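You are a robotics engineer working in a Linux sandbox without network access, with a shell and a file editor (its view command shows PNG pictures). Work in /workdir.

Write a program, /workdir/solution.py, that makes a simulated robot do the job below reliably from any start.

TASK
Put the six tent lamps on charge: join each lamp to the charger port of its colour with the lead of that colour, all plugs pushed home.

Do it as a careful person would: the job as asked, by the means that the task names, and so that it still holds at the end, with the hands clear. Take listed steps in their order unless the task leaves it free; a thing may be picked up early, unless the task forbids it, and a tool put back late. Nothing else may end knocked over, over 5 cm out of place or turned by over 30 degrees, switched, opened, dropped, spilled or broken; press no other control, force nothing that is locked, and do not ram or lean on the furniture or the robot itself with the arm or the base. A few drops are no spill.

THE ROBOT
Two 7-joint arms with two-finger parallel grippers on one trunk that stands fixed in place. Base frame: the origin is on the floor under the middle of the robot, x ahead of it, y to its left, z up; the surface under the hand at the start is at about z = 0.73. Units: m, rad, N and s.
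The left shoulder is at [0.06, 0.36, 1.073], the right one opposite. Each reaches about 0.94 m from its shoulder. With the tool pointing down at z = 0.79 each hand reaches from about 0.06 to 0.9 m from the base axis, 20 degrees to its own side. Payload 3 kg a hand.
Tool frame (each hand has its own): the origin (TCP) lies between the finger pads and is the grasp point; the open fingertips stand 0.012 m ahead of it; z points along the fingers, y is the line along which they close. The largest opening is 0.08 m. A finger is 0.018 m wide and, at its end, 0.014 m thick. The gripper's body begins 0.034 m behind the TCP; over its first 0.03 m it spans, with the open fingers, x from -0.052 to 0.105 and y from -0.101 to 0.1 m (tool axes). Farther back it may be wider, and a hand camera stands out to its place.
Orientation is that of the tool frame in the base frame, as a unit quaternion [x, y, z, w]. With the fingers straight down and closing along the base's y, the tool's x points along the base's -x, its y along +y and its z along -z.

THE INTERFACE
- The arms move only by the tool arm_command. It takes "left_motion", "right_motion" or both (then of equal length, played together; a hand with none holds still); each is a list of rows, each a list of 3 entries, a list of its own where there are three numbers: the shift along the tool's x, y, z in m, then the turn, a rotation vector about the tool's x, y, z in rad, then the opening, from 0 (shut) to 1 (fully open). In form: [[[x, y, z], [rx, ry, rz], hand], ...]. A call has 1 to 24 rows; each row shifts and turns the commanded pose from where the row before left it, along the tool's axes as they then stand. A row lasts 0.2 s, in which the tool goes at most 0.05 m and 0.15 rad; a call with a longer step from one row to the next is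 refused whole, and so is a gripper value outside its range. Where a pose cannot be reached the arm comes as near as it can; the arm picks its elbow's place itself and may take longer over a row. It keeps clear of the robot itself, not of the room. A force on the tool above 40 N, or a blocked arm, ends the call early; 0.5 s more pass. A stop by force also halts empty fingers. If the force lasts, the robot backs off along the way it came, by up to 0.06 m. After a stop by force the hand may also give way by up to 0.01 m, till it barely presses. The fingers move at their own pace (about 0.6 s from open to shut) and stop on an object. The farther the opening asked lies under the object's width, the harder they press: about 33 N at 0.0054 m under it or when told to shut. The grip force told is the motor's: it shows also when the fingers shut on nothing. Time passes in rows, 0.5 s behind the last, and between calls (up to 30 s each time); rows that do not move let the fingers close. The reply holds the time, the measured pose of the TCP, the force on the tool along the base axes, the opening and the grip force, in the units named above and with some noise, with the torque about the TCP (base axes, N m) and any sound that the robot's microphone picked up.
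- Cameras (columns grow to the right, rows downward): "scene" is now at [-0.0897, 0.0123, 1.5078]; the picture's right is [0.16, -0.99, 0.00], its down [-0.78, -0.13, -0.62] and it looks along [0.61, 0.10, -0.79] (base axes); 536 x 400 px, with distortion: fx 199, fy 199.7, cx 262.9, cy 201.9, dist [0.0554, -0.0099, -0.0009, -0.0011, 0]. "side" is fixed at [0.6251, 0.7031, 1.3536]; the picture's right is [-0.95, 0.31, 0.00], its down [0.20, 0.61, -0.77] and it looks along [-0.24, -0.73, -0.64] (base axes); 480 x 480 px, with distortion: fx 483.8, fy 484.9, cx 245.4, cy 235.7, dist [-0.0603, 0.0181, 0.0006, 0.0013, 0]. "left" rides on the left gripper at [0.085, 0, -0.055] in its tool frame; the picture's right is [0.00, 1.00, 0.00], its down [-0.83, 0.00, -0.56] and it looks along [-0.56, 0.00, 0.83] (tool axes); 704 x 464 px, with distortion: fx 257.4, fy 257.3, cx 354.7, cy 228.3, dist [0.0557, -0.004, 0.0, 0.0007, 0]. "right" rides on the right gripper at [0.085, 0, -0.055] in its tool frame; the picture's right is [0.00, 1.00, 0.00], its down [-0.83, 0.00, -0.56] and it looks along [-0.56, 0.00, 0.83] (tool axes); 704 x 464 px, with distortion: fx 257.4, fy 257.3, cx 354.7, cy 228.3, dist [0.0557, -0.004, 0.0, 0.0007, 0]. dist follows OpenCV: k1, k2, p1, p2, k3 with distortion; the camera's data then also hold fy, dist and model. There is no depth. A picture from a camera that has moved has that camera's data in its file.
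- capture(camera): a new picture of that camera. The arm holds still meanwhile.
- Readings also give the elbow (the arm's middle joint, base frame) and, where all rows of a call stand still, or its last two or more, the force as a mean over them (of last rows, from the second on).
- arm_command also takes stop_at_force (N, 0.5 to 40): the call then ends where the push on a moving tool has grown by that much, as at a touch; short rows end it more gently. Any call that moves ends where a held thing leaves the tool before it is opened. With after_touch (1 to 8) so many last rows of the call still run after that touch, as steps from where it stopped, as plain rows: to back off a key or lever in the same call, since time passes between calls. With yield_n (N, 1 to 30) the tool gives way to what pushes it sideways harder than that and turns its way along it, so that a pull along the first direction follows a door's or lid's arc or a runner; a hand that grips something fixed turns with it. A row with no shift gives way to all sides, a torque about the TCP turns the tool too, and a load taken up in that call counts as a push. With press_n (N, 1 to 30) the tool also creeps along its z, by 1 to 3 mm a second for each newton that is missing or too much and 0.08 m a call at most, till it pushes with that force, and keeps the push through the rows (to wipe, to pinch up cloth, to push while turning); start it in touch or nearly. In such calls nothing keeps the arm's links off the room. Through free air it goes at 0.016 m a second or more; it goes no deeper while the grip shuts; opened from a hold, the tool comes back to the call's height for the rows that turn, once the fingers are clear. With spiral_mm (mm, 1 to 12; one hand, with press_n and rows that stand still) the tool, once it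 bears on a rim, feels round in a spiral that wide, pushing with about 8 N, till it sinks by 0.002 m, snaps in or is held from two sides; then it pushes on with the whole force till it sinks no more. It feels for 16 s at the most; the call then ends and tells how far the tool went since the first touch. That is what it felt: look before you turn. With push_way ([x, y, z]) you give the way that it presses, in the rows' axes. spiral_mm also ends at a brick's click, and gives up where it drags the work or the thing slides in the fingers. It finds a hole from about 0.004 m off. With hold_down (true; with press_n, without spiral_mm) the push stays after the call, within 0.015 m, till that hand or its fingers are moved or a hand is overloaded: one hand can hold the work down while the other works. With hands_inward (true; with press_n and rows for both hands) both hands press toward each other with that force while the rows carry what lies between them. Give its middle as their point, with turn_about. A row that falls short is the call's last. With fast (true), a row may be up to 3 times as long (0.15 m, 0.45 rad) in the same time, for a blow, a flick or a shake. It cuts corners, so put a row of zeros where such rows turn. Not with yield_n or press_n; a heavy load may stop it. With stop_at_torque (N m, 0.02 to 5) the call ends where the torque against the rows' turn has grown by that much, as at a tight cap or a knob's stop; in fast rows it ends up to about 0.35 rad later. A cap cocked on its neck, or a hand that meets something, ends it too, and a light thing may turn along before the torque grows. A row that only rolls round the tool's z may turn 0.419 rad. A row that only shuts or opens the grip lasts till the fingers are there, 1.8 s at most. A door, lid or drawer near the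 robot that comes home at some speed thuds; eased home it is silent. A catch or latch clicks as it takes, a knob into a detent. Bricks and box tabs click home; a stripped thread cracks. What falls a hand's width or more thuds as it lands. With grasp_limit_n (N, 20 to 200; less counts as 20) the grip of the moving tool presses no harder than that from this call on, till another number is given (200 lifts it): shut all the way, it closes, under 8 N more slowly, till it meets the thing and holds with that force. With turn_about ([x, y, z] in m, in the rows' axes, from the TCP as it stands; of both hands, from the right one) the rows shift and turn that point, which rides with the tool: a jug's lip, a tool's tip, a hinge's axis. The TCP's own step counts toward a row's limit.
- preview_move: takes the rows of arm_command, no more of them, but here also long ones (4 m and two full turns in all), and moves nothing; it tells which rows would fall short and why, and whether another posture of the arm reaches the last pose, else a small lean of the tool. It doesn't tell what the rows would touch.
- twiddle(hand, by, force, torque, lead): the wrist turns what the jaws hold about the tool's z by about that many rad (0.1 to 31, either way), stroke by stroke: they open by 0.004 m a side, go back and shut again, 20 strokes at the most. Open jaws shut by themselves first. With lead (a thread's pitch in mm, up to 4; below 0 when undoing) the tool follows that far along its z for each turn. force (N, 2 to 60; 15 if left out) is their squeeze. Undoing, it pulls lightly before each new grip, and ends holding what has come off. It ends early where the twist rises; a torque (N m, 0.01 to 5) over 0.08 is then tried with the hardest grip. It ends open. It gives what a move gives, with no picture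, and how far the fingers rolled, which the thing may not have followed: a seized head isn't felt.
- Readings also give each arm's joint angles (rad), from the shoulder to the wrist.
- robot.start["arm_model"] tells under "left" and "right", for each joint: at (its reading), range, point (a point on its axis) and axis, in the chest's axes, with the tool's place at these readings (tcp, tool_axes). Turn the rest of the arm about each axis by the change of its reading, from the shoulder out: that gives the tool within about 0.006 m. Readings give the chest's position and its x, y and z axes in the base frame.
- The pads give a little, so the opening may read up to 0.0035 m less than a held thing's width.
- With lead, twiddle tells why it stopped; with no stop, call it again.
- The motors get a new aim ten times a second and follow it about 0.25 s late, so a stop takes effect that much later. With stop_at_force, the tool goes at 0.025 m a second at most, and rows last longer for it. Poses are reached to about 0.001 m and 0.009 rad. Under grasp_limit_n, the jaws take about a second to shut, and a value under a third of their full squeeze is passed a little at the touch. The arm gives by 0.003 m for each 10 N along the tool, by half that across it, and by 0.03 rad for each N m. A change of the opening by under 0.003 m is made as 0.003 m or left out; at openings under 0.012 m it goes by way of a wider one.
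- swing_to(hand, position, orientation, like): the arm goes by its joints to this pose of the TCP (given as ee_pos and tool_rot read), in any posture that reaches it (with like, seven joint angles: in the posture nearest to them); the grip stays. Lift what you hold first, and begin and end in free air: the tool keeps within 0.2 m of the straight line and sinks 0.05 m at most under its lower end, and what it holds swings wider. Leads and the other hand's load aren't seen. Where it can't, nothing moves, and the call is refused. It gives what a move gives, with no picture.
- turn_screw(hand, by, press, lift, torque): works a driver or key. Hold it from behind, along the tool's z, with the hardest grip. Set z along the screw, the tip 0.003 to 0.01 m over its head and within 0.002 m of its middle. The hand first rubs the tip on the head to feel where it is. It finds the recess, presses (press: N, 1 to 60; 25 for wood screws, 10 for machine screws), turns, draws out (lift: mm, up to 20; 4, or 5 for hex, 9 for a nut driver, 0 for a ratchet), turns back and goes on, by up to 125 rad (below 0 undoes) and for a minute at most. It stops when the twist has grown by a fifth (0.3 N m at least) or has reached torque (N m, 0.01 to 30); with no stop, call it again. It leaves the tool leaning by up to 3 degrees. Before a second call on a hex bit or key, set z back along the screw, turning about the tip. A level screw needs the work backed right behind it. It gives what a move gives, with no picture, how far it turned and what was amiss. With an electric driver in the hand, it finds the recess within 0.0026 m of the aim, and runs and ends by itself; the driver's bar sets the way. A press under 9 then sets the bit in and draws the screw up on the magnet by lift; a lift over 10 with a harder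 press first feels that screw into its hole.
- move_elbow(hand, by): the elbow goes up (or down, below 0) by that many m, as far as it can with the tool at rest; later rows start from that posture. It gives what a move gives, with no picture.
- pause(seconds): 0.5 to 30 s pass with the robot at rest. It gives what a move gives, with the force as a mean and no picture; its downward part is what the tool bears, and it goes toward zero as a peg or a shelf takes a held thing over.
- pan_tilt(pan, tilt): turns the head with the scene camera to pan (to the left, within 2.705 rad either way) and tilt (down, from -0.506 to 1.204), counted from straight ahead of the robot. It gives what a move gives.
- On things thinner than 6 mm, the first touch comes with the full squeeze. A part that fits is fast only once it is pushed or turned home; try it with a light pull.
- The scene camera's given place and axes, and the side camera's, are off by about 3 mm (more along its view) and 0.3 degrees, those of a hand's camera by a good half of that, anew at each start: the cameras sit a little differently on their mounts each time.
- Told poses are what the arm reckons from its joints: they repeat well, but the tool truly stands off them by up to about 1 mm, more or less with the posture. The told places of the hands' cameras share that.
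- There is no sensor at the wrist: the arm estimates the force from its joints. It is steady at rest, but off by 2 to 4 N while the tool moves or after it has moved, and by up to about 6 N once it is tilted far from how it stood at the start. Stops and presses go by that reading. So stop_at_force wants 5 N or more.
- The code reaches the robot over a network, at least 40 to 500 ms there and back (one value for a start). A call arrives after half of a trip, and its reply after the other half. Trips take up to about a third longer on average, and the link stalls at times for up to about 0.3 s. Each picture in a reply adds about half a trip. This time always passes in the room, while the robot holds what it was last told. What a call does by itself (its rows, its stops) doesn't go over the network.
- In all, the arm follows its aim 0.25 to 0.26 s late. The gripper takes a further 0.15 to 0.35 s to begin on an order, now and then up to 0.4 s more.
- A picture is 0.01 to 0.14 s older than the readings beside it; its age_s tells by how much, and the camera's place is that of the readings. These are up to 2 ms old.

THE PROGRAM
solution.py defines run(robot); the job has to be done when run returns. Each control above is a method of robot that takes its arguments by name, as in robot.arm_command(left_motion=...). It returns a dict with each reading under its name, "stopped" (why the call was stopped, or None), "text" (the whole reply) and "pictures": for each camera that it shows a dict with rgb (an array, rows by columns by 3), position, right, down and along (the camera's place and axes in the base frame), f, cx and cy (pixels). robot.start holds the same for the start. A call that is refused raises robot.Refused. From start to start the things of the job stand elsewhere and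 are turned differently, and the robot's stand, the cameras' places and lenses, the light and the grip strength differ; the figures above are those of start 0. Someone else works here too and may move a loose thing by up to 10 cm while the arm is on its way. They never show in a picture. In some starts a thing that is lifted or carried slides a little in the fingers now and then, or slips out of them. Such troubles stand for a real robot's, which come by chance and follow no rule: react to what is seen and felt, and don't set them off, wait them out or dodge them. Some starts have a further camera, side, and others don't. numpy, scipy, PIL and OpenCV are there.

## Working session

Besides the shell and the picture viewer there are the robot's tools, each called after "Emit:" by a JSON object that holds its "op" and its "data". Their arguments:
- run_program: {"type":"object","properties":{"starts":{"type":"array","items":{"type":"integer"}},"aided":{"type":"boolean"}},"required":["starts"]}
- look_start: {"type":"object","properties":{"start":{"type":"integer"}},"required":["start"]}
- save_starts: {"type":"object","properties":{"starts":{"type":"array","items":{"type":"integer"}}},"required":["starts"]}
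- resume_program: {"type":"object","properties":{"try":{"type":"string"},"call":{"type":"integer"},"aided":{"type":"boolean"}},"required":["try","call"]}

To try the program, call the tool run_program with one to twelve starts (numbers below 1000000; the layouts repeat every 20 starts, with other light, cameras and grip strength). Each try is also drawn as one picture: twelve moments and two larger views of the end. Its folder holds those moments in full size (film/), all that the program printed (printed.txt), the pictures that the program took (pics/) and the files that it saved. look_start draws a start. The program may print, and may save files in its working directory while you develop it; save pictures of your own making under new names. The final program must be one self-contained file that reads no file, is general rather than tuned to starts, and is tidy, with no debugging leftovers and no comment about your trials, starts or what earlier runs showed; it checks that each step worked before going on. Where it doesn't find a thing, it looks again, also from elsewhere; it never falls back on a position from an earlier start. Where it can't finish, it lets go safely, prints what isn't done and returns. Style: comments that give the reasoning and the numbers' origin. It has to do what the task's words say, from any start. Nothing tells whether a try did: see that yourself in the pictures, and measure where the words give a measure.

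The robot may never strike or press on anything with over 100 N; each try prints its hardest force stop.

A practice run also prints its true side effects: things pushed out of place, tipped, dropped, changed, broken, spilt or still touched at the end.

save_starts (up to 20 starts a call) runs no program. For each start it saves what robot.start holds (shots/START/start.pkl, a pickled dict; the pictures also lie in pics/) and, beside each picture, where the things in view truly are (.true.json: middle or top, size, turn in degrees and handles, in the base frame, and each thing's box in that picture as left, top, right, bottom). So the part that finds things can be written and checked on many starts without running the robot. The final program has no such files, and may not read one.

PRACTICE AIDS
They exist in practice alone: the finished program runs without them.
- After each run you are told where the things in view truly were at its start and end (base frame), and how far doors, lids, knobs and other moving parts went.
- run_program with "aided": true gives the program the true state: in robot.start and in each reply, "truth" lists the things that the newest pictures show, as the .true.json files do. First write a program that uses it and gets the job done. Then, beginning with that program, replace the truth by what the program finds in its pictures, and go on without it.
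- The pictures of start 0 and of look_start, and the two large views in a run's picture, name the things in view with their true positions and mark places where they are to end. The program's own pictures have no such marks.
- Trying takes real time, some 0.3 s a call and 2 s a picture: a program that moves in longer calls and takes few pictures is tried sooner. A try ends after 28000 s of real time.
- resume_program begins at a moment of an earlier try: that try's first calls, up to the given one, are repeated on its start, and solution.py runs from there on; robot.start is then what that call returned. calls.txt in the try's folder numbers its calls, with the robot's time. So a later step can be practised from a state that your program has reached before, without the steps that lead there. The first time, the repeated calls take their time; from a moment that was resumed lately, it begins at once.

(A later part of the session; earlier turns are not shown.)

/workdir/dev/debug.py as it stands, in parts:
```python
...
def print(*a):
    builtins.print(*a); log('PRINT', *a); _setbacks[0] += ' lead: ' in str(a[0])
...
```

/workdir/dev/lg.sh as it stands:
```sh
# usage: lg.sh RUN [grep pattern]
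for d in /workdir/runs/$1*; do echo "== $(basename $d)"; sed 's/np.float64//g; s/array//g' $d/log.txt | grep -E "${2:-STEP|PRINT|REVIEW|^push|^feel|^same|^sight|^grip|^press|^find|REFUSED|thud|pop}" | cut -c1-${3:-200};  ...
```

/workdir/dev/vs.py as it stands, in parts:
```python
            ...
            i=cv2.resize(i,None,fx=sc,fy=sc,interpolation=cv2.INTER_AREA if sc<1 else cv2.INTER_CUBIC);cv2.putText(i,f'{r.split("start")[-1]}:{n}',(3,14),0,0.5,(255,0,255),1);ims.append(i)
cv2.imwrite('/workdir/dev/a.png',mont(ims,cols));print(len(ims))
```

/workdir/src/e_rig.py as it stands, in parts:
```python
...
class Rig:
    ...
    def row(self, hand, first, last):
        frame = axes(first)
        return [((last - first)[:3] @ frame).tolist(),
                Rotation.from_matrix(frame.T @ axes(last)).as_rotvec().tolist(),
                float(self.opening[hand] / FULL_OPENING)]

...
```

```bash
cd /workdir; ls runs/029_start110 runs/029_start110/film; ls runs/029_start110/pics | tail -6; cat dev/final.py; tail -5 runs/029_start110/calls.txt
```

```text
runs/029_start110:
calls.txt
film
film.png
pics
printed.txt
solution.py

runs/029_start110/film:
00_0s.png
01_51s.png
02_88s.png
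03_113s.png
04_168s.png
05_236s.png
06_347s.png
07_484s.png
08_667s.png
09_780s.png
10_916s.png
11_1047s.png
524_left.json
524_left.png
539_left.json
539_left.png
540_right.json
540_right.png
"""Put six tent lamps on charge: join each lamp to the charger port of its colour with the lead of that colour.

The two hand cameras find the twelve holes and are calibrated on them. Then the table is mapped from above before
every step, and the cheapest of these steps is made:

    connect      take a lying plug and push it into its port or, if the other end is in, into its lamp
    rake         push a plug that lies too near the charger out into the open
    move_lead    lift a lead by its cable and lay it out, where neither plug can be reached
    lay_again    unplug a lead whose free end can't be taken, and lay it anew
    press_again  push once more on a plug that may not be home

A step checks itself by sight, by the width of the jaws, by touch and by the snap of the latch. If a check fails, the
hand puts down what it holds, and the next map decides how to go on.

Units are m, rad and N. The robot's figures come from its description and its arm model. The sizes and colours of
leads, lamps and charger are measured on the parts; their places all come from the pictures.
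"""
import functools
import itertools
from types import SimpleNamespace as Record

import cv2
import numpy as np
from scipy import ndimage, optimize, spatial
from scipy.spatial.transform import Rotation


# ----------------------------------------------------------------------------------------------------------- geometry

DEG = np.pi / 180
UP = np.array([0.0, 0.0, 1.0])
DOWN = np.diag([-1.0, 1.0, -1.0])       # the tool's axes with the fingers straight down
TABLE = 0.73                            # height of the table top, from the robot's description


def turned(vector):
    return Rotation.from_rotvec(vector).as_matrix()


def heading(angle):
    return np.array([np.cos(angle), np.sin(angle), 0.0])


def wrapped(angle):
    return (angle + np.pi) % (2 * np.pi) - np.pi


def ramp(value, low, high):
    """0 up to low, 1 from high on, and a straight line between."""
    return np.clip((value - low) / (high - low), 0.0, 1.0)


def box_corners(xs, ys, zs):
    return np.array(list(itertools.product(xs, ys, zs)), float)


def pose_at(point, yaw=0.0, pitch=0.0):
    """A pose is x, y, z, yaw, pitch, roll. With all angles zero the fingers point down and close along y. Pitch above
    zero swings the fingertips toward the camera's side. Yaw is not wrapped, so a straight blend of two poses never
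    turns the wrist through its stop."""
    return np.array([*point, yaw, pitch, 0.0], float)


def axes(pose):
    return Rotation.from_euler('ZXY', pose[[3, 5, 4]]).as_matrix() @ DOWN


def shifted(pose, shift):
    return pose + np.r_[shift, 0.0, 0.0, 0.0]


def blend(first, last, step=0.045):
    """Poses from first (left out) to last, a little closer together than the 0.05 m and 0.15 rad that a row may go.
    Under a roll, yaw and pitch are no longer square to each other; the two small terms allow for that."""
    change = last - first
    yaw, pitch, roll = abs(change[3:])
    turn = np.linalg.norm(change[3:]) + 0.4 * (min(yaw, roll) + abs(np.sin(last[5] + first[5])) * min(yaw, pitch))
    count = max(1, int(np.ceil(max(np.linalg.norm(change[:3]) / step, turn / 0.14) - 1e-9)))
    return [first + change * (i + 1) / count for i in range(count)]


# ----------------------------------------------------------------------------------------------------------- pictures

class Plan:
    """A square grid on a level plane; rows run along x and columns along y."""

    def __init__(self, low, high, cell=0.001):
        self.low, self.cell = np.array(low[:2], float), cell
        self.shape = tuple(np.ceil((np.array(high[:2]) - self.low) / cell).astype(int) + 1)

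    def points(self, z):
        x, y = np.indices(self.shape) * self.cell
        return np.stack([x + self.low[0], y + self.low[1], np.full(self.shape, z)], -1)

    def place(self, index):
        return self.low + np.asarray(index) * self.cell

    def index(self, points):
        return (np.asarray(points)[..., :2] - self.low) / self.cell

    def sample(self, layer, points, order=1):
        return ndimage.map_coordinates(layer, np.moveaxis(self.index(points), -1, 0), order=order)

    def at(self, layer, point):
        return self.sample(layer, point[None])[0]

    def blurred(self, layer, sigma):
        return cv2.GaussianBlur(layer, (0, 0), sigma / self.cell)


class View:
    """A picture of a hand camera, with its geometry and with the hand itself masked out."""

    def __init__(self, picture, hand, pose, opening):
        self.hand = hand
        self.rgb = np.asarray(picture['rgb'], np.float32)
        self.focal = np.array([picture['f'], picture.get('fy', picture['f'])])
        self.centre = np.array([picture['cx'], picture['cy']])
        self.dist = np.array(picture.get('dist', np.zeros(5)), float)
        self.told = (np.array(picture['position'], float),
                     np.array([picture['right'], picture['down'], picture['along']], float))
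        self.position, self.rows = self.told
        self.clear = np.ones(self.rgb.shape[:2], np.uint8)
        self.clear[-36:] = 0                      # the palm fills the lowest rows
        for side in (1, -1):
            # A finger with 3 mm to spare: its 18 x 14 mm end, and the root that widens toward the palm.
            inner = opening / 2 - 0.003
            finger = np.r_[box_corners((-0.012, 0.012), (side * inner, side * (inner + 0.02)), (0.015,)),
                           box_corners((-0.014, 0.016), (side * inner, side * (inner + 0.035)), (-0.04,))]
            self.hide(pose[:3] + finger @ axes(pose).T, self.clear)

    def remount(self, error):
        """Correct the told pose by the mount's error (a shift and a turn in camera axes)."""
        position, rows = self.told
        self.position = position + error[:3] @ rows
        self.rows = turned(error[3:]) @ rows

    def project(self, points):
        """Pixels by OpenCV's lens model. Its polynomial is valid only out to the picture's corners, at a squared
        radius of 2.7, so points beyond are kept from folding back in."""
        local = (np.asarray(points) - self.position) @ self.rows.T
        depth = np.maximum(local[..., 2], 1e-4)
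        x, y = np.clip(local[..., 0] / depth, -2.5, 2.5), np.clip(local[..., 1] / depth, -2.5, 2.5)
        k1, k2, p1, p2, k3 = self.dist
        r2 = x * x + y * y
        held = np.minimum(r2, 3.0)
        gain = 1 + held * (k1 + held * (k2 + held * k3))
        return np.stack([x * gain + 2 * p1 * x * y + p2 * (r2 + 2 * x * x),
                         y * gain + p1 * (r2 + 2 * y * y) + 2 * p2 * x * y], -1) * self.focal + self.centre

    def on_plane(self, pixel, z):
        matrix = np.array([[self.focal[0], 0, self.centre[0]], [0, self.focal[1], self.centre[1]], [0, 0, 1]])
        flat = cv2.undistortPoints(np.array(pixel, float).reshape(1, 1, 2), matrix, self.dist)
        ray = np.append(flat.ravel(), 1) @ self.rows
        return self.position + ray * (z - self.position[2]) / ray[2]

    def hide(self, corners, mask):
        """Blank out the convex body with these corners in a mask."""
        ahead = corners[(corners - self.position) @ self.rows[2] > 0.005]
        if len(ahead) >= 3:
            cv2.fillConvexPoly(mask, cv2.convexHull(self.project(ahead).round().astype(np.int32)), 0)

    def warp(self, points, mask=None):
        """The colours seen at a 2-D array of points, and which of these points are in sight."""
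        pixels = self.project(points).astype(np.float32)
        return (cv2.remap(self.rgb, pixels, None, cv2.INTER_LINEAR, borderMode=cv2.BORDER_REPLICATE),
                cv2.remap(self.clear if mask is None else mask, pixels, None, cv2.INTER_NEAREST) > 0)


# ------------------------------------------------------------------------------------------------------------ colours

# Hue (degrees) and chroma of the five paints, measured against the grey of the table.
PAINT = {'red': (0, 0.85), 'orange': (31, 1.0), 'yellow': (55, 0.88), 'green': (137, 0.6), 'blue': (222, 1.05)}
COLOURS = (*PAINT, 'white')


def table_grey(view):
    """The white balance. The table is most of what lies 15 degrees or more under the horizon and is neither black
    nor coloured; paint and floor are more than a third saturated."""
    rows, columns = np.indices(view.clear.shape)[:, ::4, ::4]
    rays = np.dstack([(np.dstack([columns, rows]) - view.centre) / view.focal, np.ones(rows.shape)]) @ view.rows
    pixels = view.rgb[::4, ::4][(view.clear[::4, ::4] > 0) & (rays[..., 2] < -0.25)]
    high, low = pixels.max(1), pixels.min(1)
    pale = pixels[(high - low < 0.33 * high) & (high > 60)]
    return np.median(pale if len(pale) > 200 else pixels, axis=0).astype(np.float32)


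def paint_layers(rgb, grey, light=1.0):
    """How much each pixel (0 to 1) shows each colour; light is the table's local brightness.

    Half of a paint's chroma counts in full, as a cable is only 3 px wide and blurs into the table. The ramps begin
    above the table's grain and the camera's noise."""
    relative = (rgb / grey).astype(np.float32)
    hue, saturation, value = np.moveaxis(cv2.cvtColor(relative, cv2.COLOR_RGB2HSV), -1, 0)
    away = np.array([np.abs((hue - own + 180) % 360 - 180) for own, _ in PAINT.values()])
    nearest = np.where(away.min(0) < 40, away.argmin(0), -1)
    chroma = saturation * value / light
    layers = {name: (nearest == i) * ramp(chroma / full, 0.17, 0.5) * ramp(saturation, 0.15, 0.25)
              for i, (name, (_, full)) in enumerate(PAINT.items())}
    # White is about 1.5 times as bright as the table, unless the sensor clips before that.
    top = np.minimum(1.5, 252 / (grey.max() * light))
    layers['white'] = (ramp(relative.min(-1) / light, 1 + 0.2 * (top - 1), 1 + 0.7 * (top - 1))
                       * (1 - ramp(saturation, 0.17, 0.25)))
    return {name: layer.astype(np.float32) for name, layer in layers.items()}


# -------------------------------------------------------------------------------------------------------------- holes

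# The height of the face round a hole, and the radius of the painted disc on it. A hole's key is (kind, colour).
FACE = {'port': TABLE + 0.069, 'lamp': TABLE + 0.094}
DISC = {'port': 0.0145, 'lamp': 0.026}
HOLES = [(kind, colour) for colour in COLOURS for kind in FACE]


def mate(key):
    """The hole for the other end of the same lead."""
    return 'lamp' if key[0] == 'port' else 'port', key[1]


def circle(radius):
    return radius * np.array([heading(angle) for angle in np.arange(16) * np.pi / 8])


def find_holes(view, grey):
    """Open holes in sight: a dark dot in an evenly painted disc. Gives {key: pixel}."""
    level = (FACE['port'] + FACE['lamp']) / 2
    reach = np.clip(4 * (view.position[2] - level), 0.01, 0.42)     # flatter than 1 in 4, a view shows no dot
    plan = Plan(view.position - reach, view.position + reach)
    rgb, seen = view.warp(plan.points(level))
    # A dot is darker than all of a ring 7 mm from its middle, which a line or an edge is not.
    bright = plan.blurred(rgb.max(-1), 0.001)
    ring = cv2.circle(np.zeros((15, 15), np.uint8), (7, 7), 7, 1, 1)
    depth = 1 - bright / np.maximum(cv2.erode(bright, ring), 1)
    peaks = (depth > 0.15) & (depth == cv2.dilate(depth, np.ones((9, 9), np.uint8))) & seen
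    found = {}
    for index, kind in itertools.product(np.argwhere(peaks), DISC):
        centre = view.on_plane(view.project(np.append(plan.place(index), level)), FACE[kind])
        colour, score = rate_disc(view, grey, centre, kind)
        if score > found.get((kind, colour), (0,))[0]:
            found[kind, colour] = (score, dot_centre(view, centre))
    return {key: view.project(point) for key, (_, point) in found.items()}


def rate_disc(view, grey, centre, kind):
    """The colour of the disc round a dot, and how well it fits this kind of hole (0 if not at all). It is probed on
    three rings: beside the dot, well inside the rim and well outside it."""
    colours, visible = view.warp(centre + np.array([circle(r) for r in (0.007, 0.72 * DISC[kind], 1.25 * DISC[kind])]))
    if not visible[0].all() or visible.mean() < 0.75:
        return None, 0
    paint = np.median(colours[0], axis=0)
    alike = np.linalg.norm(colours - paint, axis=-1) < 0.17 * np.linalg.norm(paint)     # shading stays within this
    inside, outside = alike[:2][visible[:2]].mean(), alike[2][visible[2]].mean()
    layers = paint_layers(paint[None, None], grey)
    colour = max(layers, key=lambda name: layers[name][0, 0])
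    if kind == 'lamp':      # seen at a slant, it shows its painted side along half of its rim
        ends = outside < 0.6
    else:                   # a port has the charger's dark top round it
        ends = outside < 0.4 and ((colours[2] / grey).max(-1) < 1.1).mean() > 0.6
    return colour, inside - 0.5 * outside if inside > 0.85 and ends and layers[colour][0, 0] > 0.5 else 0


def dot_centre(view, point):
    """The middle of the dark dot near this point, to a fraction of a pixel: the centroid of what is darker than the
    paint, in a window twice the dot's size."""
    for _ in range(3):
        points = Plan(point - 0.0055, point + 0.0055, 0.00025).points(point[2])
        bright = view.warp(points)[0].sum(-1)
        inside = np.linalg.norm(points - point, axis=-1) < 0.0052
        weight = np.maximum(0.88 * np.percentile(bright[inside], 80) - bright, 0) * inside + 1e-9
        point = np.tensordot(weight, points, 2) / weight.sum()
    return point


def adjust(sightings):
    """Fit the holes and the errors of both cameras' mounts to sightings (view, key, pixel).

    The mounts are said to be off by about 1.5 mm and 0.003 rad, and a dot is found to half a pixel. Views with the
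    wrist turned differently separate the mounts from the holes' places. Gives the holes and each hand's correction."""
    agree = 0.012           # a third of the ports' spacing, and more than a mount can account for
    keys = sorted({key for _, key, _ in sightings})
    first = {}
    for key in keys:        # begin from the sighting that most others agree with
        places = np.array([view.on_plane(pixel, FACE[key[0]]) for view, k, pixel in sightings[::-1] if k == key])
        first[key] = places[(spatial.distance.cdist(places, places) < agree).sum(1).argmax()]
    sightings = [(view, key, pixel) for view, key, pixel in sightings
                 if np.linalg.norm(view.on_plane(pixel, FACE[key[0]]) - first[key]) < agree]
    views = {view for view, _, _ in sightings}
    spread = np.tile([0.0015] * 3 + [0.003] * 3, 2)

    def unpack(x):
        mounts = dict(zip(('left', 'right'), (x[:12] * spread).reshape(2, 6)))
< truncated lines 320-1278 >
... port, so the cable is never taut."""
        port, lamp, start = self.scene.holes[mate(key)], self.scene.holes[key], self.rig.aim[hand]
        self.carry(hand, shifted(start, 0.1 * UP), pose_at([port[0] - 0.12, (start[1] + port[1]) / 2, TABLE + 0.34]))
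        self.rig.swing_out_elbow(hand)
        between = 0.6 * port + 0.4 * lamp
        way = [between + 0.29 * UP, between + [0.11, 0, 0.24]]
        for _ in range(3):      # coming from behind once more draws a cable off the hole
            way += [lamp + [0.1, 0, 0.11], lamp + 0.09 * UP]
            self.carry(hand, *(upright(self.hold, place) for place in way), step=0.03)
            if self.sight_hole(hand, key):
                break
            way, lamp = way[-1:], self.scene.holes[key]
        self.plug_in(hand, key)

    def put_down(self, hand, colour, table):
        """Lower the held plug onto a clear spot, lying as it was taken."""
        rig, spot = self.rig, self.planner.free_spot(table, colour, hand)
        pose = shifted(plug_grasp(hand, spot.point, spot.yaw, self.hold.lean), 0.003 * UP)
        rig.rise(hand, OVER_ALL)
        rig.move(hand, shifted(pose, 0.2 * UP), shifted(pose, 0.015 * UP))
        rig.move(hand, pose, step=0.004, stop_at_force=TOUCH)

    def drop_cable(self, hand, colour):
        """Let go of a cable just over the table. It can stay hanging on top of a pad, so the jaws open wide and the
        hand looks at itself: drawn on the table's plane, a cable so near the camera is thicker than a plug, and covers
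        more than twice the 900 mm2 of the lead's two plugs."""
        rig, low = self.rig, self.rig.aim[hand]
        self.holding = None
        rig.grip(hand, FULL_OPENING)
        for along in SIDE[hand] * np.array([-0.16, 0.16, -0.16]):
            rig.move(hand, shifted(low, 0.1 * UP), rig.in_reach(hand, pose_at(low[:3] + 0.22 * UP, 0, 45 * DEG)))
            table = self.scene.table_map([rig.look(hand)])
            if table.lumps(table.layers[colour]).sum() * table.plan.cell ** 2 < 0.002:
                return
            low = shifted(low, [0, along, 0])     # brought straight down, the lead could topple over the edge
            rig.move(hand, rig.in_reach(hand, low), step=0.02)

    # ---- plugging in

    def sight_hole(self, hand, key):
        """Hover over the hole, high enough to see it past the pin, and tell whether it is there and bare: a cable
        across it would be caught under the plug. If it has been moved, follow it."""
        holes = self.scene.holes
        for _ in range(3):
            self.carry(hand, upright(self.hold, holes[key] + 0.055 * UP), step=0.03)
            view = self.rig.look(hand)
            pixel = find_holes(view, self.scene.grey[hand]).get(key)
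            if pixel is None:
                break
            # So flat a view fixes y to 1 mm, as the survey does, but x only to 10 mm.
            off = view.on_plane(pixel, FACE[key[0]]) - holes[key]
            if abs(off[0]) < 0.014 and abs(off[1]) < 0.004:
                holes[key] = holes[key] + off * [0, 0.5, 0]
                return True
            holes[key] = holes[key] + off
        return False

    def feel_for_hole(self, hand, key):
        """Get the pin into the hole; gives the height of the hand with the tip level with the face.

        A lamp stands loose in its rack and would rock along with a pin that rubs over it, so the pin only dabs. A
        touch 10 mm beside the hole tells where the face is, even if the plug has slid in the fingers."""
        rig, level = self.rig, upright(self.hold, self.scene.holes[key])
        beside = shifted(level, [-0.01, 0, 0])
        self.carry(hand, shifted(beside, 0.01 * UP), step=0.02)
        rig.move(hand, shifted(beside, -0.012 * UP), step=0.002, stop_at_force=TOUCH)
        must(rig.reading['stopped'], f'the {key[0]} was not felt')
        must(abs(rig.pose(hand)[2] - level[2]) < 0.007, 'the plug sits wrongly in the fingers')
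        level[2] = rig.pose(hand)[2]
        for offset in PECKS:
            # Asked 5 mm down, the pin goes 3 mm into the hole, or stays on the face with 12 N. The poses are doubled
            # so that the arm, which follows a row late, doesn't cut the corners.
            lifted, above = rig.aim[hand].copy(), shifted(level, offset + 0.003 * UP)
            lifted[2] = above[2]
            dab = lifted, lifted, above, above, shifted(above, -0.008 * UP)
            must(rig.move(hand, *dab, step=0.004), 'the hand was held up')
            if rig.pose(hand)[2] < level[2] - 0.0017:
                return level[2]
        raise Setback('the pin did not find the hole')

    def push(self, hand, rest):
        """Push down till the latch snaps, and once more to seat the plug; tells whether it snapped. Each 3 mm of aim
        add 6 N, so the push ends at 32 N at the most, which is enough for any push fit.

        A side force jams the pin, so the hand gives way by the arm's own 0.15 mm a newton to what passes the 3 N by
        which the reading may be off. The force counts from the reading at rest."""
        rig, since = self.rig, len(self.rig.sounds)
        for _ in range(8):
            force = rig.force(hand) - rest
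            shift = 0.00015 * (force - force.clip(-3, 3)) * [1, 1, 0] - 0.003 * UP
            if force[2] > (14 if rig.heard('snap', since) else 26) or not rig.move_by(hand, shift):
                break
        rig.move(hand, rig.pose(hand))      # take the force off
        return rig.heard('snap', since)

    def reach_standing(self, hand, key):
        """Bring the open hand in front of a plug that stands in its hole."""
        rig, grasp = self.rig, upright(USUAL_HOLD, self.scene.holes[key] - PIN * UP)
        self.approach(hand, pose_at(grasp[:3] + [-0.12, 0, 0.2]), STANDING_OPENING)
        rig.swing_out_elbow(hand)
        must(rig.move(hand, shifted(grasp, BACK_OUT + 0.01 * UP), shifted(grasp, 0.4 * BACK_OUT)),
             'the hand could not get there')

    def grip_standing(self, hand, key, depth):
        """Close on a plug that stands so deep in its hole; gives the force reading before that."""
        rig, self.hold = self.rig, USUAL_HOLD
        must(rig.move(hand, upright(self.hold, self.scene.holes[key] - depth * UP), step=0.01), 'the hand was held up')
        rest = rig.force(hand)
        self.close(hand, PLUG_WIDTHS)
        return rest

    def let_go(self, hand):
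        self.holding = None
        self.rig.grip(hand, STANDING_OPENING)

    def pull_out(self, hand):
        """Draw the held plug out of a port. Its pop is no sign that another plug came loose."""
        since = len(self.rig.sounds)
        self.lift(hand, 0.025, step=0.005)
        del self.rig.sounds[since:]

    def leave_standing(self, hand, key):
        self.scene.filled.add(key)
        self.let_go(hand)
        self.rig.move_by(hand, BACK_OUT)

    def plug_in(self, hand, key):
        """Stand the held plug in its hole and push it home: it has to snap, and to sink by its pin's length."""
        rig = self.rig
        rest = rig.force(hand)
        face = self.feel_for_hole(hand, key)
        home = self.push(hand, rest) and rig.pose(hand)[2] < face - PIN + 0.001
        for _ in range(2):
            if not home:
                # The plug is askew, or the fingertips have met the face. Let go, it stands straight in the hole and
                # can be taken anew; lifted, it would take a lamp along.
                self.let_go(hand)
                home = self.push(hand, self.grip_standing(hand, key, AT_LATCH))
        if home:
            self.loose.discard(key)
        elif key[0] == 'port':
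            self.pull_out(hand)
            raise Setback('the plug did not go home')
        else:
            self.loose.add(key)
            self.to_press.add(key)
        self.leave_standing(hand, key)

    # ---- the steps

    def connect(self, option, table):
        self.pick_plug(option)
        if mate(option.key) in self.scene.filled:
            self.to_lamp(option.hand, option.key)
        else:
            self.to_port(option, table)

    def lay_again(self, option, table):
        """The free plug can't be taken: pull the other one out of its port and lay the lead anew."""
        self.reach_standing(option.hand, option.key)
        self.grip_standing(option.hand, option.key, PIN)
        self.scene.filled.remove(option.key)
        self.pull_out(option.hand)
        self.to_port(option, table)

    def rake(self, option, table):
        """No plug can be taken where it lies: push one into the open with the shut fingertips. The hand leans away
        from the row as it comes down, then straightens, which lifts its camera over what lies ahead."""
        rig, hand, way = self.rig, option.hand, heading(option.way)

        def at(distance, height, pitch=AWAY):
            return tips_at(hand, option.at + distance * way + height * UP, option.way + np.pi, pitch)

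        self.approach(hand, at(-RAKE_GAP, 0.07), 0)
        start = shifted(at(-RAKE_GAP, 0), self.scene.cable_shift(hand, option.key[1], option.at))
        # The tips must neither scrape nor pass over the middle of the cable, 2 mm up. The arm's pose is too unsure
        # for that, so the height comes from a touch on the table.
        must(rig.move(hand, backed_off(start, 0.02)), 'the hand could not get down')
        rig.move(hand, start, shifted(start, -0.003 * UP), step=0.002, stop_at_force=TOUCH)
        height = rig.pose(hand)[2] - start[2] + 0.0008
        must(height < 0.0035, 'something is under the fingers')
        rig.move(hand, shifted(start, height * UP))
        stroke = at(0.01, height), at(0.04, height, -8 * DEG), at(option.far, height, -8 * DEG)
        pushed = rig.move(hand, *stroke, step=0.005, stop_at_force=1.5 * TOUCH)
        back = shifted(rig.aim[hand], -0.003 * way)       # off the cable, which would ride up with the fingers
        rig.move(hand, back, shifted(back, 0.06 * UP), step=0.015)
        must(pushed, 'the rake was held up')
        self.planner.tried.append(option)     # in case the next map shows the lead where it was

    def move_lead(self, option, table):
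        """No plug can be taken where it lies: lift the lead by its cable and lay it out in the open. Its lower plug
        lands slowly. The hand then goes sideways by less than it goes down, so that nothing is dragged."""
        hand, colour, length = option.hand, option.key[1], option.length
        first, last = self.planner.free_line(table, colour, hand, 0.7 * length)
        self.approach(hand, shifted(option.grasp, 0.07 * UP), CABLE_OPENING)
        self.feel_down(hand, shifted(option.grasp, self.scene.cable_shift(hand, colour, option.at)))
        self.close(hand, CABLE_WIDTHS)
        touch = pose_at(first + (length + PIN_TIP + RELIEF + 0.003) * UP)
        self.lift(hand, 0.12)
        self.carry(hand, shifted(touch, 0.04 * UP), smooth=True)
        self.carry(hand, shifted(touch, -0.02 * UP), step=0.006)
        self.carry(hand, pose_at(last + 0.026 * UP), step=0.025)      # the fingertips stop a plug's thickness up
        self.drop_cable(hand, colour)

    def press_again(self, option, table):
        """Push on a plug that may not be home. It is taken halfway between the latch and home, which suits both."""
        hand, key = option.hand, option.key
        self.to_press.remove(key)
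        self.reach_standing(hand, key)
        if self.push(hand, self.grip_standing(hand, key, (AT_LATCH + PIN) / 2)):
            self.loose.discard(key)
        self.leave_standing(hand, key)

    # ---- the whole job

    def withdraw(self, hand, colour, table):
        """End a step, however it went: nothing in the jaws, both arms up and in their first posture."""
        rig, middle = self.rig, self.scene.middle
        if self.holding == PLUG_WIDTHS and rig.width(hand) > PLUG_WIDTHS[0][0]:
            self.put_down(hand, colour, table)
        self.holding = None
        if rig.opening[hand] == 0:
            rig.grip(hand, CABLE_OPENING)
        rig.rise(hand, OVER_ALL + 0.04)       # a swing may sink by 0.05 m
        rig.opening[hand] = PLUG_OPENING
        for each in (hand, OTHER[hand]):      # on the way to the next look, and two palms' widths apart
            rig.settle(each, pose_at([middle[0] - 0.12, middle[1] + 0.22 * SIDE[each], OVER_ALL + 0.06], 0, 15 * DEG))

    def choose(self, views):
        """The next step and the map it was chosen on. If none is good, look from nearer the table's edge too, and
        then from farther to the sides."""
        scene = self.scene
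        for elsewhere in (((-0.15, 0), 0.14), ((-0.1, 0), 0.36), None):
            scene.review_holes(views[-2:])
            table = scene.table_map(views)
            option = self.planner.next_step(table)
            if not elsewhere or len(scene.filled) == len(HOLES) or option and option.cost < POOR:
                break
            views = views + scene.look_down(*elsewhere)
        if option is None and self.to_press & scene.filled:
            key = min(self.to_press & scene.filled)
            hand = min(SIDE, key=lambda hand: self.planner.hole_strain(hand, key))
            option = Record(step='press_again', hand=hand, key=key, at=scene.holes[key])
        return option, table

    def work(self):
        scene = self.scene
        views = scene.find_row()
        for _ in range(ROUNDS):
            option, table = self.choose(views)
            if option is None:
                return
            since, failed = len(self.rig.sounds), False
            try:
                getattr(self, option.step)(option, table)
            except Setback as setback:
                print(f'{option.key[1]} lead: {setback}')
                self.planner.tried.append(option)
                failed = True
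            finally:
                self.withdraw(option.hand, option.key[1], table)
            if failed:                            # a lamp or the charger may have been moved
                scene.review_holes(scene.look_at_row())
            if self.rig.heard('pop', since):      # the sound of a plug that leaves its latch
                self.to_press |= scene.filled
            views = scene.look_down()

    def undone(self):
        for kind, colour in HOLES:
            if (kind, colour) not in self.scene.filled:
                yield f'no plug in the {colour} {kind}'
            elif (kind, colour) in self.loose:
                yield f'the plug in the {colour} {kind} has not snapped home'


def run(robot):
    job = Job(robot)
    try:
        job.work()
    except Exception as error:      # whatever ends the work, the hands are cleared and the state is told
        print(f'Stopped: {error}')
    job.rig.move_both({hand: [parked(hand)] for hand in SIDE})
    print('\n'.join(f'Not done: {what}.' for what in job.undone()) or 'All six lamps are on charge.')
483 1038.8 s swing_to
484 1041.0 s arm_command
485 1041.4 s capture
486 1041.9 s capture
487 1046.5 s arm_command
```

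View /workdir/runs/029_start110/film.png

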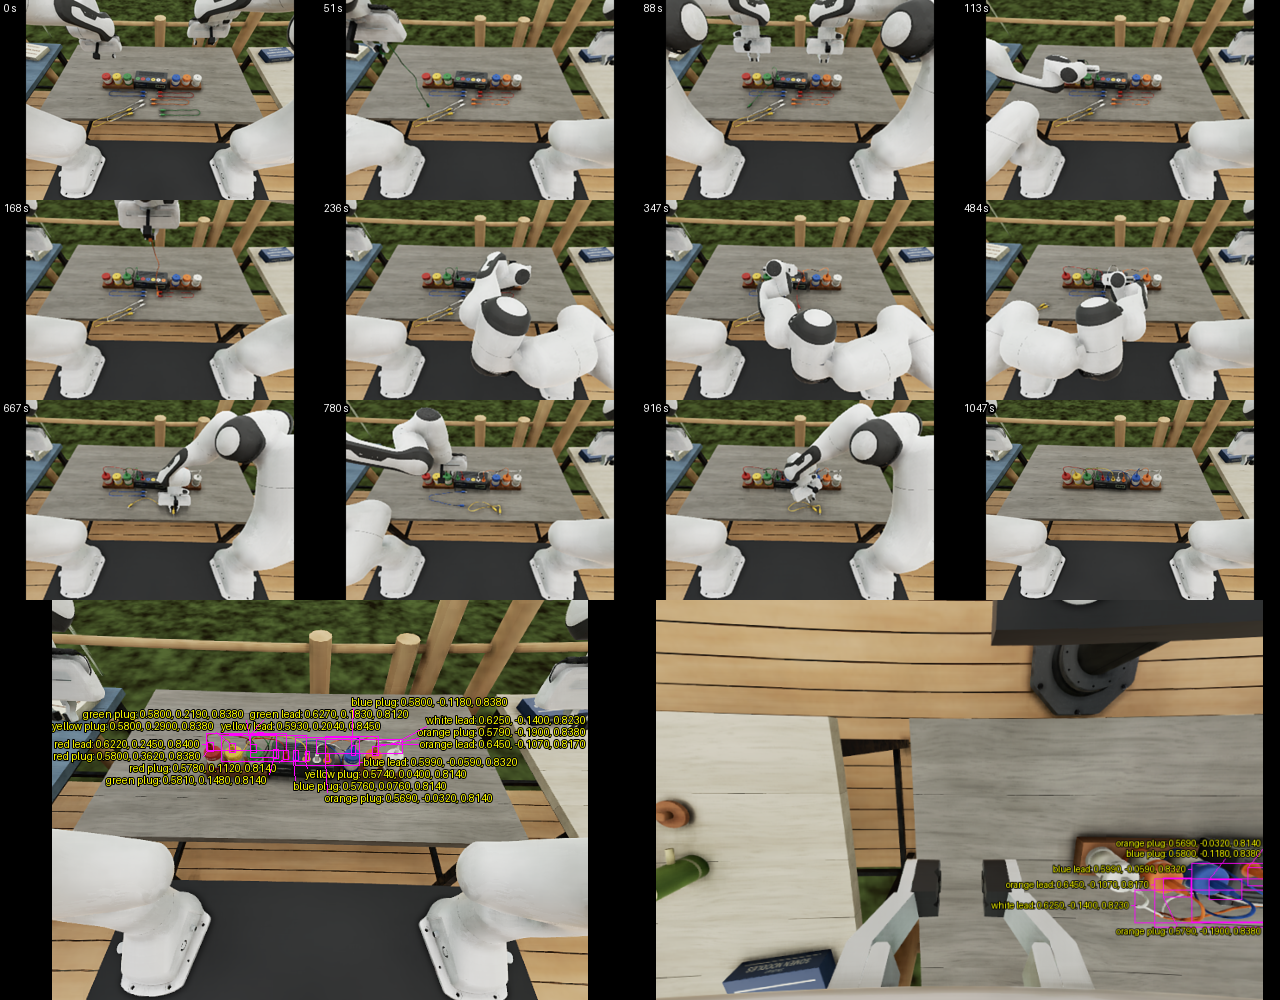

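```bash
cd /workdir; cat runs/029_start110/pics/540_right.json | head -c 900; echo; ls runs/029_start110/pics | wc -l; cat > dev/ends.py <<'E'
"""ends.py RUN: the last right-hand picture of each try, cropped round the row."""
import sys, glob, json, cv2, numpy as np
tiles=[]
for d in sorted(glob.glob(f'/workdir/runs/{sys.argv[1]}_*')):
    f=sorted(glob.glob(d+'/pics/*_right.png'))[-1]
    im=cv2.imread(f)
    t=cv2.resize(im[120:330,200:600],None,fx=1.6,fy=1.6,interpolation=cv2.INTER_CUBIC)
    cv2.putText(t,d.split('_')[-1],(5,20),0,0.7,(0,255,255),2); tiles.append(t)
while len(tiles)%3: tiles.append(0*tiles[0])
cv2.imwrite('/workdir/dev/a.png',np.vstack([np.hstack(tiles[i:i+3]) for i in range(0,len(tiles),3)]))
E
python3 dev/ends.py 029
```

```text
{"position": [0.5146, -0.1401, 1.0722], "right": [-0.0026, 1.0, -0.0032], "down": [0.9993, 0.0028, 0.0381], "along": [0.0381, -0.0031, -0.9992], "f": 257.4, "cx": 354.7, "cy": 228.3, "fy": 257.3, "dist": [0.0557, -0.004, 0.0, 0.0007, 0], "model": "radial", "age_s": 0.109}
190
```

View /workdir/dev/a.png

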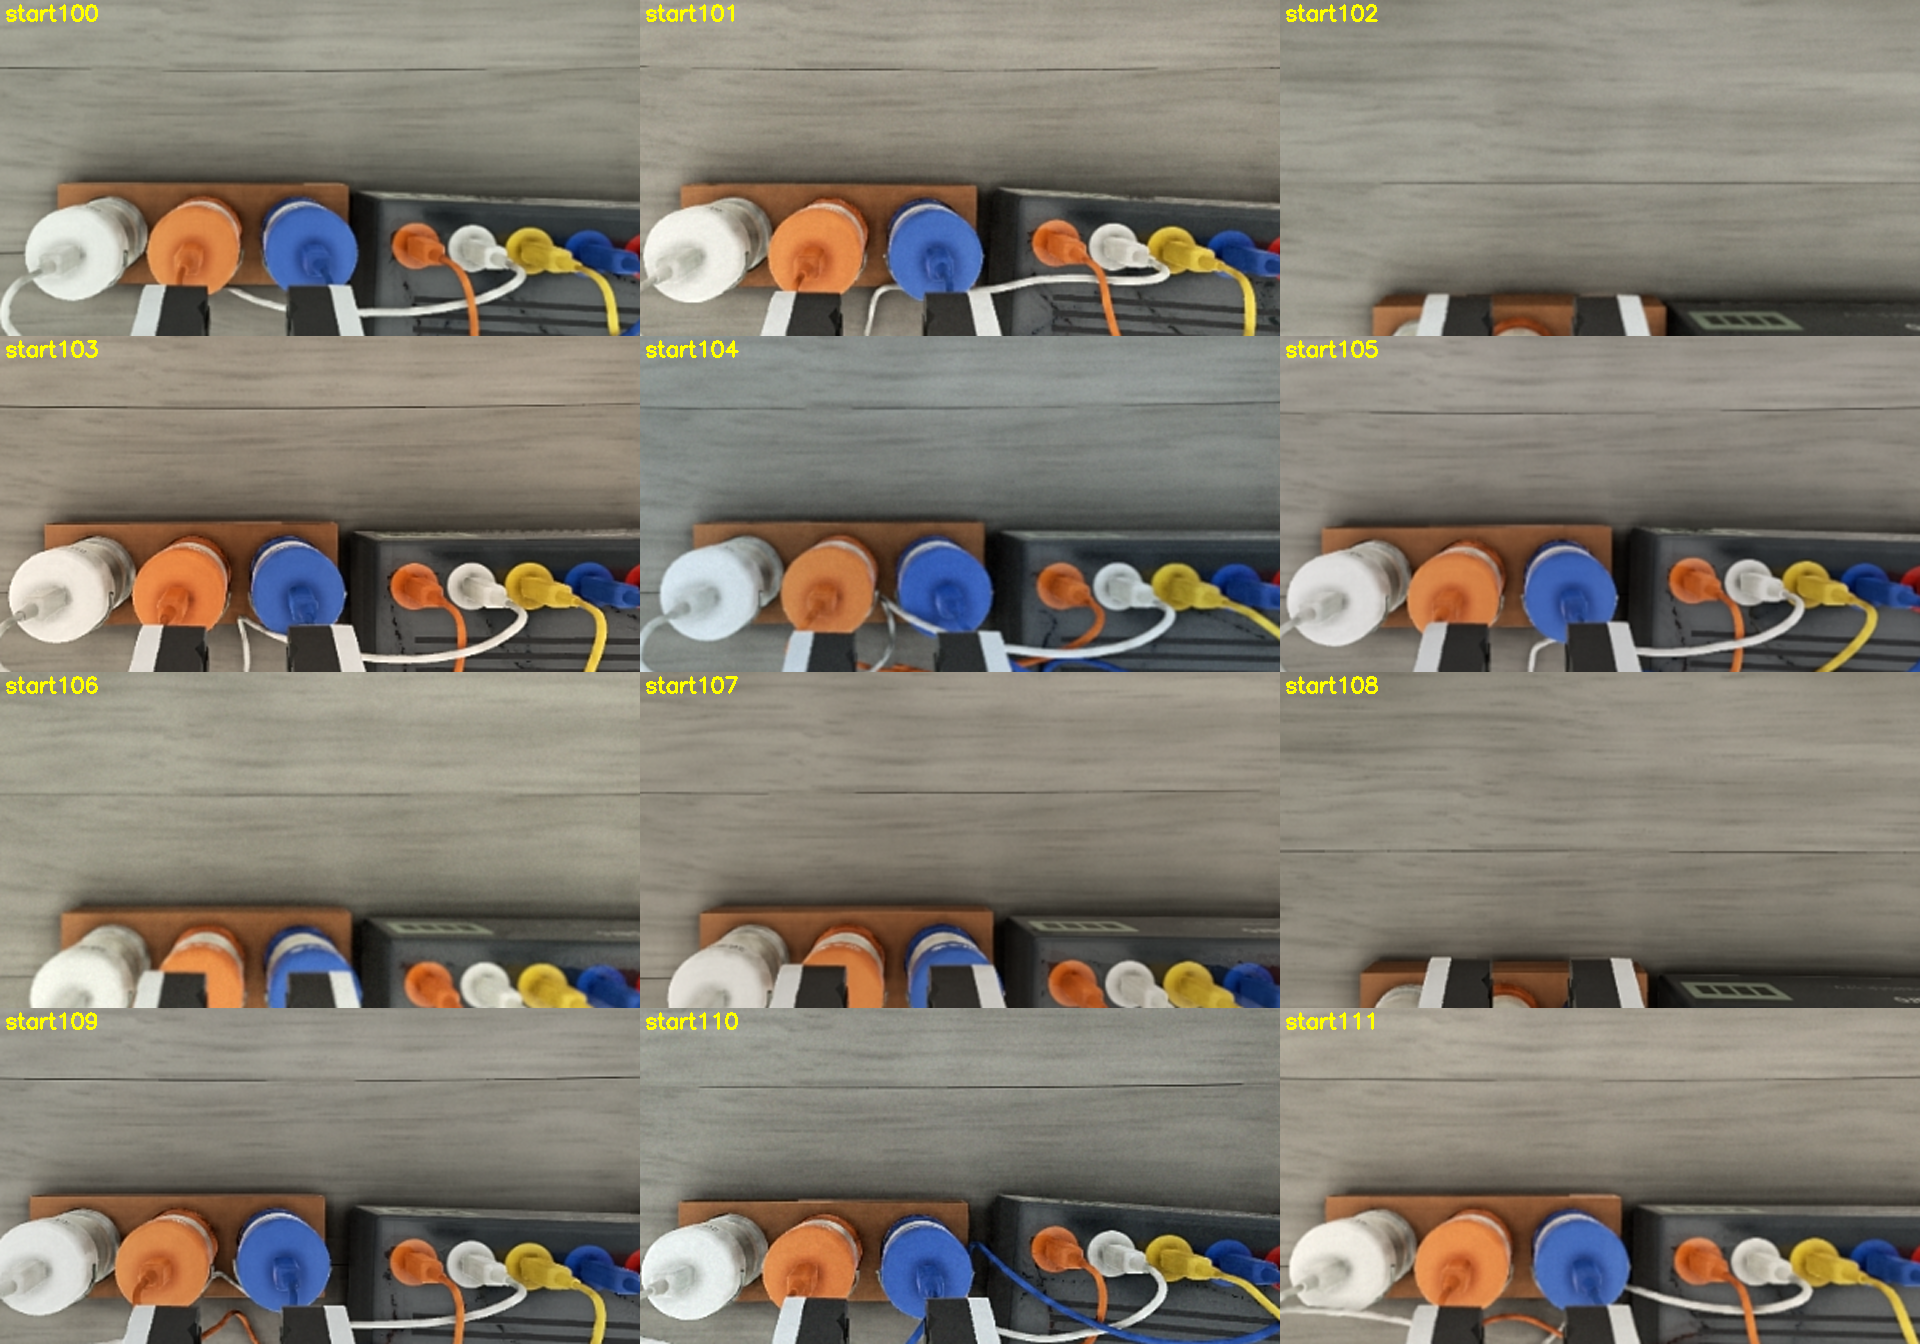

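```bash
cd /workdir; cat > dev/ends.py <<'E'
"""ends.py RUN [starts]: the last right-hand picture of each try, cropped round the row."""
import sys, glob, json, cv2, numpy as np
tiles=[]
for d in sorted(glob.glob(f'/workdir/runs/{sys.argv[1]}_*')):
    if sys.argv[2:] and d.split('start')[-1] not in sys.argv[2:]: continue
    im=cv2.imread(sorted(glob.glob(d+'/pics/*_right.png'))[-1])
    hsv=cv2.cvtColor(im,cv2.COLOR_BGR2HSV)[:,200:600]
    y=int(np.median(np.argwhere((abs(hsv[...,0].astype(int)-110)<8)&(hsv[...,1]>150))[:,0]))
    y=min(max(y-60,0),464-130)
    t=cv2.resize(im[y:y+130,180:580],None,fx=1.6,fy=1.6,interpolation=cv2.INTER_CUBIC)
    cv2.putText(t,d.split('_')[-1],(5,20),0,0.7,(0,255,255),2); tiles.append(t)
n=3 if len(tiles)>4 else 2
while len(tiles)%n: tiles.append(0*tiles[0])
cv2.imwrite('/workdir/dev/a.png',np.vstack([np.hstack(tiles[i:i+n]) for i in range(0,len(tiles),n)]))
E
python3 dev/ends.py 029 102 106 107 108
```

```text
(no output)
```

View /workdir/dev/a.png

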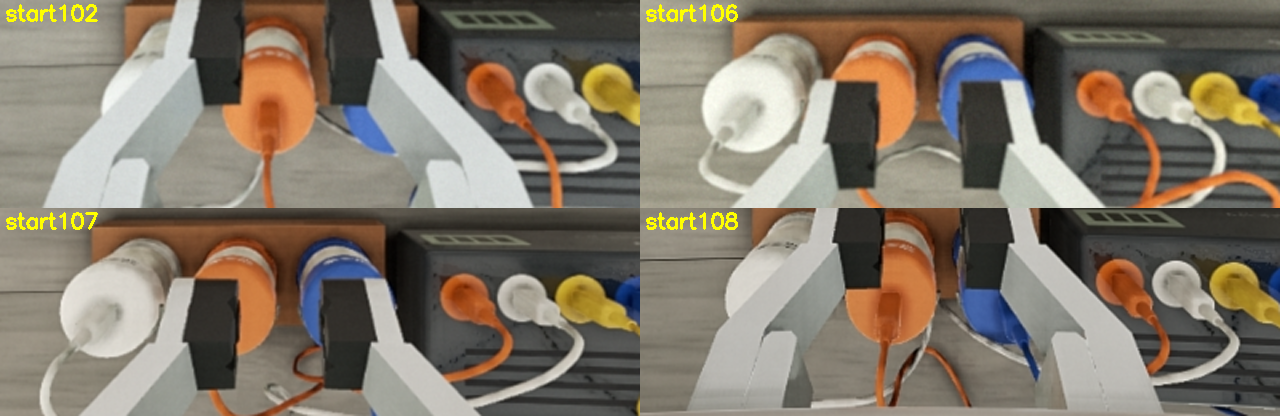

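```bash
cd /workdir; python3 - <<'E'
import cv2,glob,numpy as np
t=[]
for s in (102,108):
    f=sorted(glob.glob(f'runs/029_start{s}/film/*.png'))[-1]
    im=cv2.imread(f); print(im.shape)
    t.append(cv2.resize(im[90:170,170:370],None,fx=6,fy=6,interpolation=cv2.INTER_CUBIC))
cv2.imwrite('dev/b.png',np.vstack(t))
E
grep capture runs/029_start110/calls.txt | awk '{printf "%s@%d ",$1,$2}'; echo; ls runs/029_start110/pics/*.png | xargs -n1 basename | tr '\n' ' '; echo; grep -n -B14 -A6 "REVIEW open" runs/028_start36/log.txt | sed 's/np.float64//g; s/array//g' | cut -c1-200
```

```text
(400, 640, 3)
(400, 640, 3)
2@2 3@2 5@6 6@6 8@10 9@10 11@13 12@14 14@29 17@35 28@63 42@87 43@87 45@93 48@98 54@113 68@137 69@137 71@151 74@157 85@185 100@211 101@211 103@215 106@221 112@235 126@259 127@260 129@273 141@300 142@300 144@312 147@318 158@347 173@373 174@374 176@379 179@385 183@390 189@406 204@431 205@431 207@443 210@449 221@479 236@506 237@506 239@512 242@517 248@532 262@557 263@557 265@569 269@581 272@585 285@619 296@645 297@646 299@649 300@649 302@657 305@662 309@667 319@694 342@747 343@748 345@751 346@751 348@760 360@790 361@790 363@798 366@805 377@833 392@858 393@859 395@864 398@870 404@884 419@910 420@911 422@916 425@923 435@950 459@987 460@987 462@993 465@999 471@1015 485@1041 486@1041 
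000_left.png 000_right.png 000_scene.png 000_side.png 002_left.png 003_right.png 006_left.png 007_right.png 009_left.png 010_right.png 013_left.png 014_right.png 017_left.png 021_left.png 036_left.png 053_left.png 054_right.png 058_left.png 062_left.png 070_left.png 087_left.png 088_right.png 091_right.png 094_right.png 108_right.png 125_left.png 126_right.png 129_right.png 132_right.png 139_right.png 155_left.png 156_right.png 159_left.png 172_left.png 173_right.png 176_right.png 179_right.png 192_right.png 208_left.png 209_right.png 211_left.png 214_left.png 219_left.png 225_left.png 241_left.png 242_right.png 245_left.png 248_left.png 260_left.png 276_left.png 277_right.png 280_right.png 283_right.png 289_right.png 304_left.png 305_right.png 308_left.png 312_left.png 315_left.png 329_left.png 341_left.png 342_right.png 344_left.png 345_right.png 347_right.png 350_right.png 355_right.png 365_right.png 390_left.png 391_right.png 393_left.png 394_right.png 396_left.png 409_left.png 410_right.png 412_left.png 415_left.png 427_left.png 442_left.png 443_right.png 445_left.png 449_left.png 455_left.png 470_left.png 471_right.png 474_right.png 477_right.png 487_right.png 512_left.png 513_right.png 515_left.png 518_left.png 524_left.png 539_left.png 540_right.png 
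617-   #488 t=904/2013 r [0.6696 -0.2894 0.8456 | 0 -46 0] e[-0.3 -0.1  6.6] F[-4.6, 0.7, 19.6] w0.0125 q[-1.8 -1.1  2.   2.1  2.4  0.5 -1.4]  
618-   #489 t=905/2015 r [0.6697 -0.2893 0.8448 | 0 -46 0] e[-0.2 -0.   8.8] F[-4.3, 0.4, 25.8] w0.0125 q[-1.8 -1.1  2.   2.1  2.4  0.5 -1.4]  
619-   #490 t=906/2018 r [0.6691 -0.2895 0.8433 | 0 -46 0] e[-0.8 -0.2 10.3] F[-5.4, 0.3, 29.6] w0.0125 q[-1.8 -1.1  2.   2.1  2.4  0.5 -1.4]  
620-   #491 t=906/2020 r [0.6682 -0.2897 0.8446 | -0 -46 0] e[-0.9 -0.2  1.3] F[-2.8, 0.1, 7.7] w0.0125 q[-1.8 -1.1  2.   2.1  2.4  0.5 -1.4]  
621-push False depth 4.9
622-   #492 t=909/2025 r [0.6677 -0.2897 0.8451 | -0 -46 0] e[-1.4 -0.2  1.8] F[-1.0, -0.3, 2.6] w0.0227 q[-1.8 -1.1  2.   2.1  2.4  0.5 -1.4]  
623-   #493 t=910/2029 r [0.6188 -0.2896 0.8628 | -0 -46 0] e[-0.3 -0.1 -0.5] F[-0.1, 1.2, 1.2] w0.0227 q[-1.6 -1.   1.9  2.3  2.4  0.5 -1.5]  
624-   #494 t=911/2032 r [0.6196 -0.2891 1.0193 | 0 -45 0] e[ 0.5  0.4 -0.7] F[0.0, -1.1, 1.2] w0.0227 q[-1.4 -0.7  1.6  2.4  1.8  0.3 -1.2]  
625-   #495 t=914 swing_to right el[ 0.17 -0.35  1.38] q[0.1 0.1 0.1 2.  0.  1.3 0.1] ['heard: thud']
626-   #496 t=917 swing_to left el[0.19 0.32 1.37] q[0.3 0.2 0.1 1.9 0.1 1.3 0.3] 
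627-   #497 t=918/2042 l [0.6614 0.1457 0.9775 | 0 32 0] e[ 0.1  0.6 -0.8] F[0.2, 0.7, 0.4] w0.0194 q[0.3 0.8 0.  1.1 0.2 1.8 0.3]  
628-   #497 t=918/2042 r [0.6706 -0.2589 0.9776 | -0 32 0] e[-0.1 -0.6 -0.7] F[-1.2, -0.3, 0.9] w0.0196 q[0.1 0.7 0.1 1.3 0.  1.7 0.2]  
629-   look left 498
630-   look right 499
631:REVIEW open {('lamp', 'orange')}
632-STEP connect right ('lamp', 'orange') cost 0.71 at [ 0.506 -0.357] buried 0 1.00 lean 35 call 499
633-   #500 t=924/2049 l [0.4009 0.5485 1.1002 | 0 20 -0] e[ 0.9 -1.5  0.2] F[-0.3, 1.6, -0.2] w0.0194 q[-0.1 -0.3 -0.3  2.3 -0.2  1.5 -0.3]  
634-   #500 t=924/2049 r [0.5303 -0.3836 0.8079 | -48 35 0] e[ 0.2  0.  -0.2] F[0.1, -1.1, 1.0] w0.0196 q[-0.1  0.5 -0.1  2.1  0.4  1.1  0.3]  
635-   look right 501
636-same_plug [2.3 2.3] -5 q0.93
637-   #502 t=926/2051 r [0.5176 -0.3671 0.7648 | -53 35 0] e[-0.1 -0.3 -0.3] F[-1.2, 0.0, 1.7] w0.0196 q[-0.1  0.6 -0.   2.2  0.5  1.   0.3]  
```

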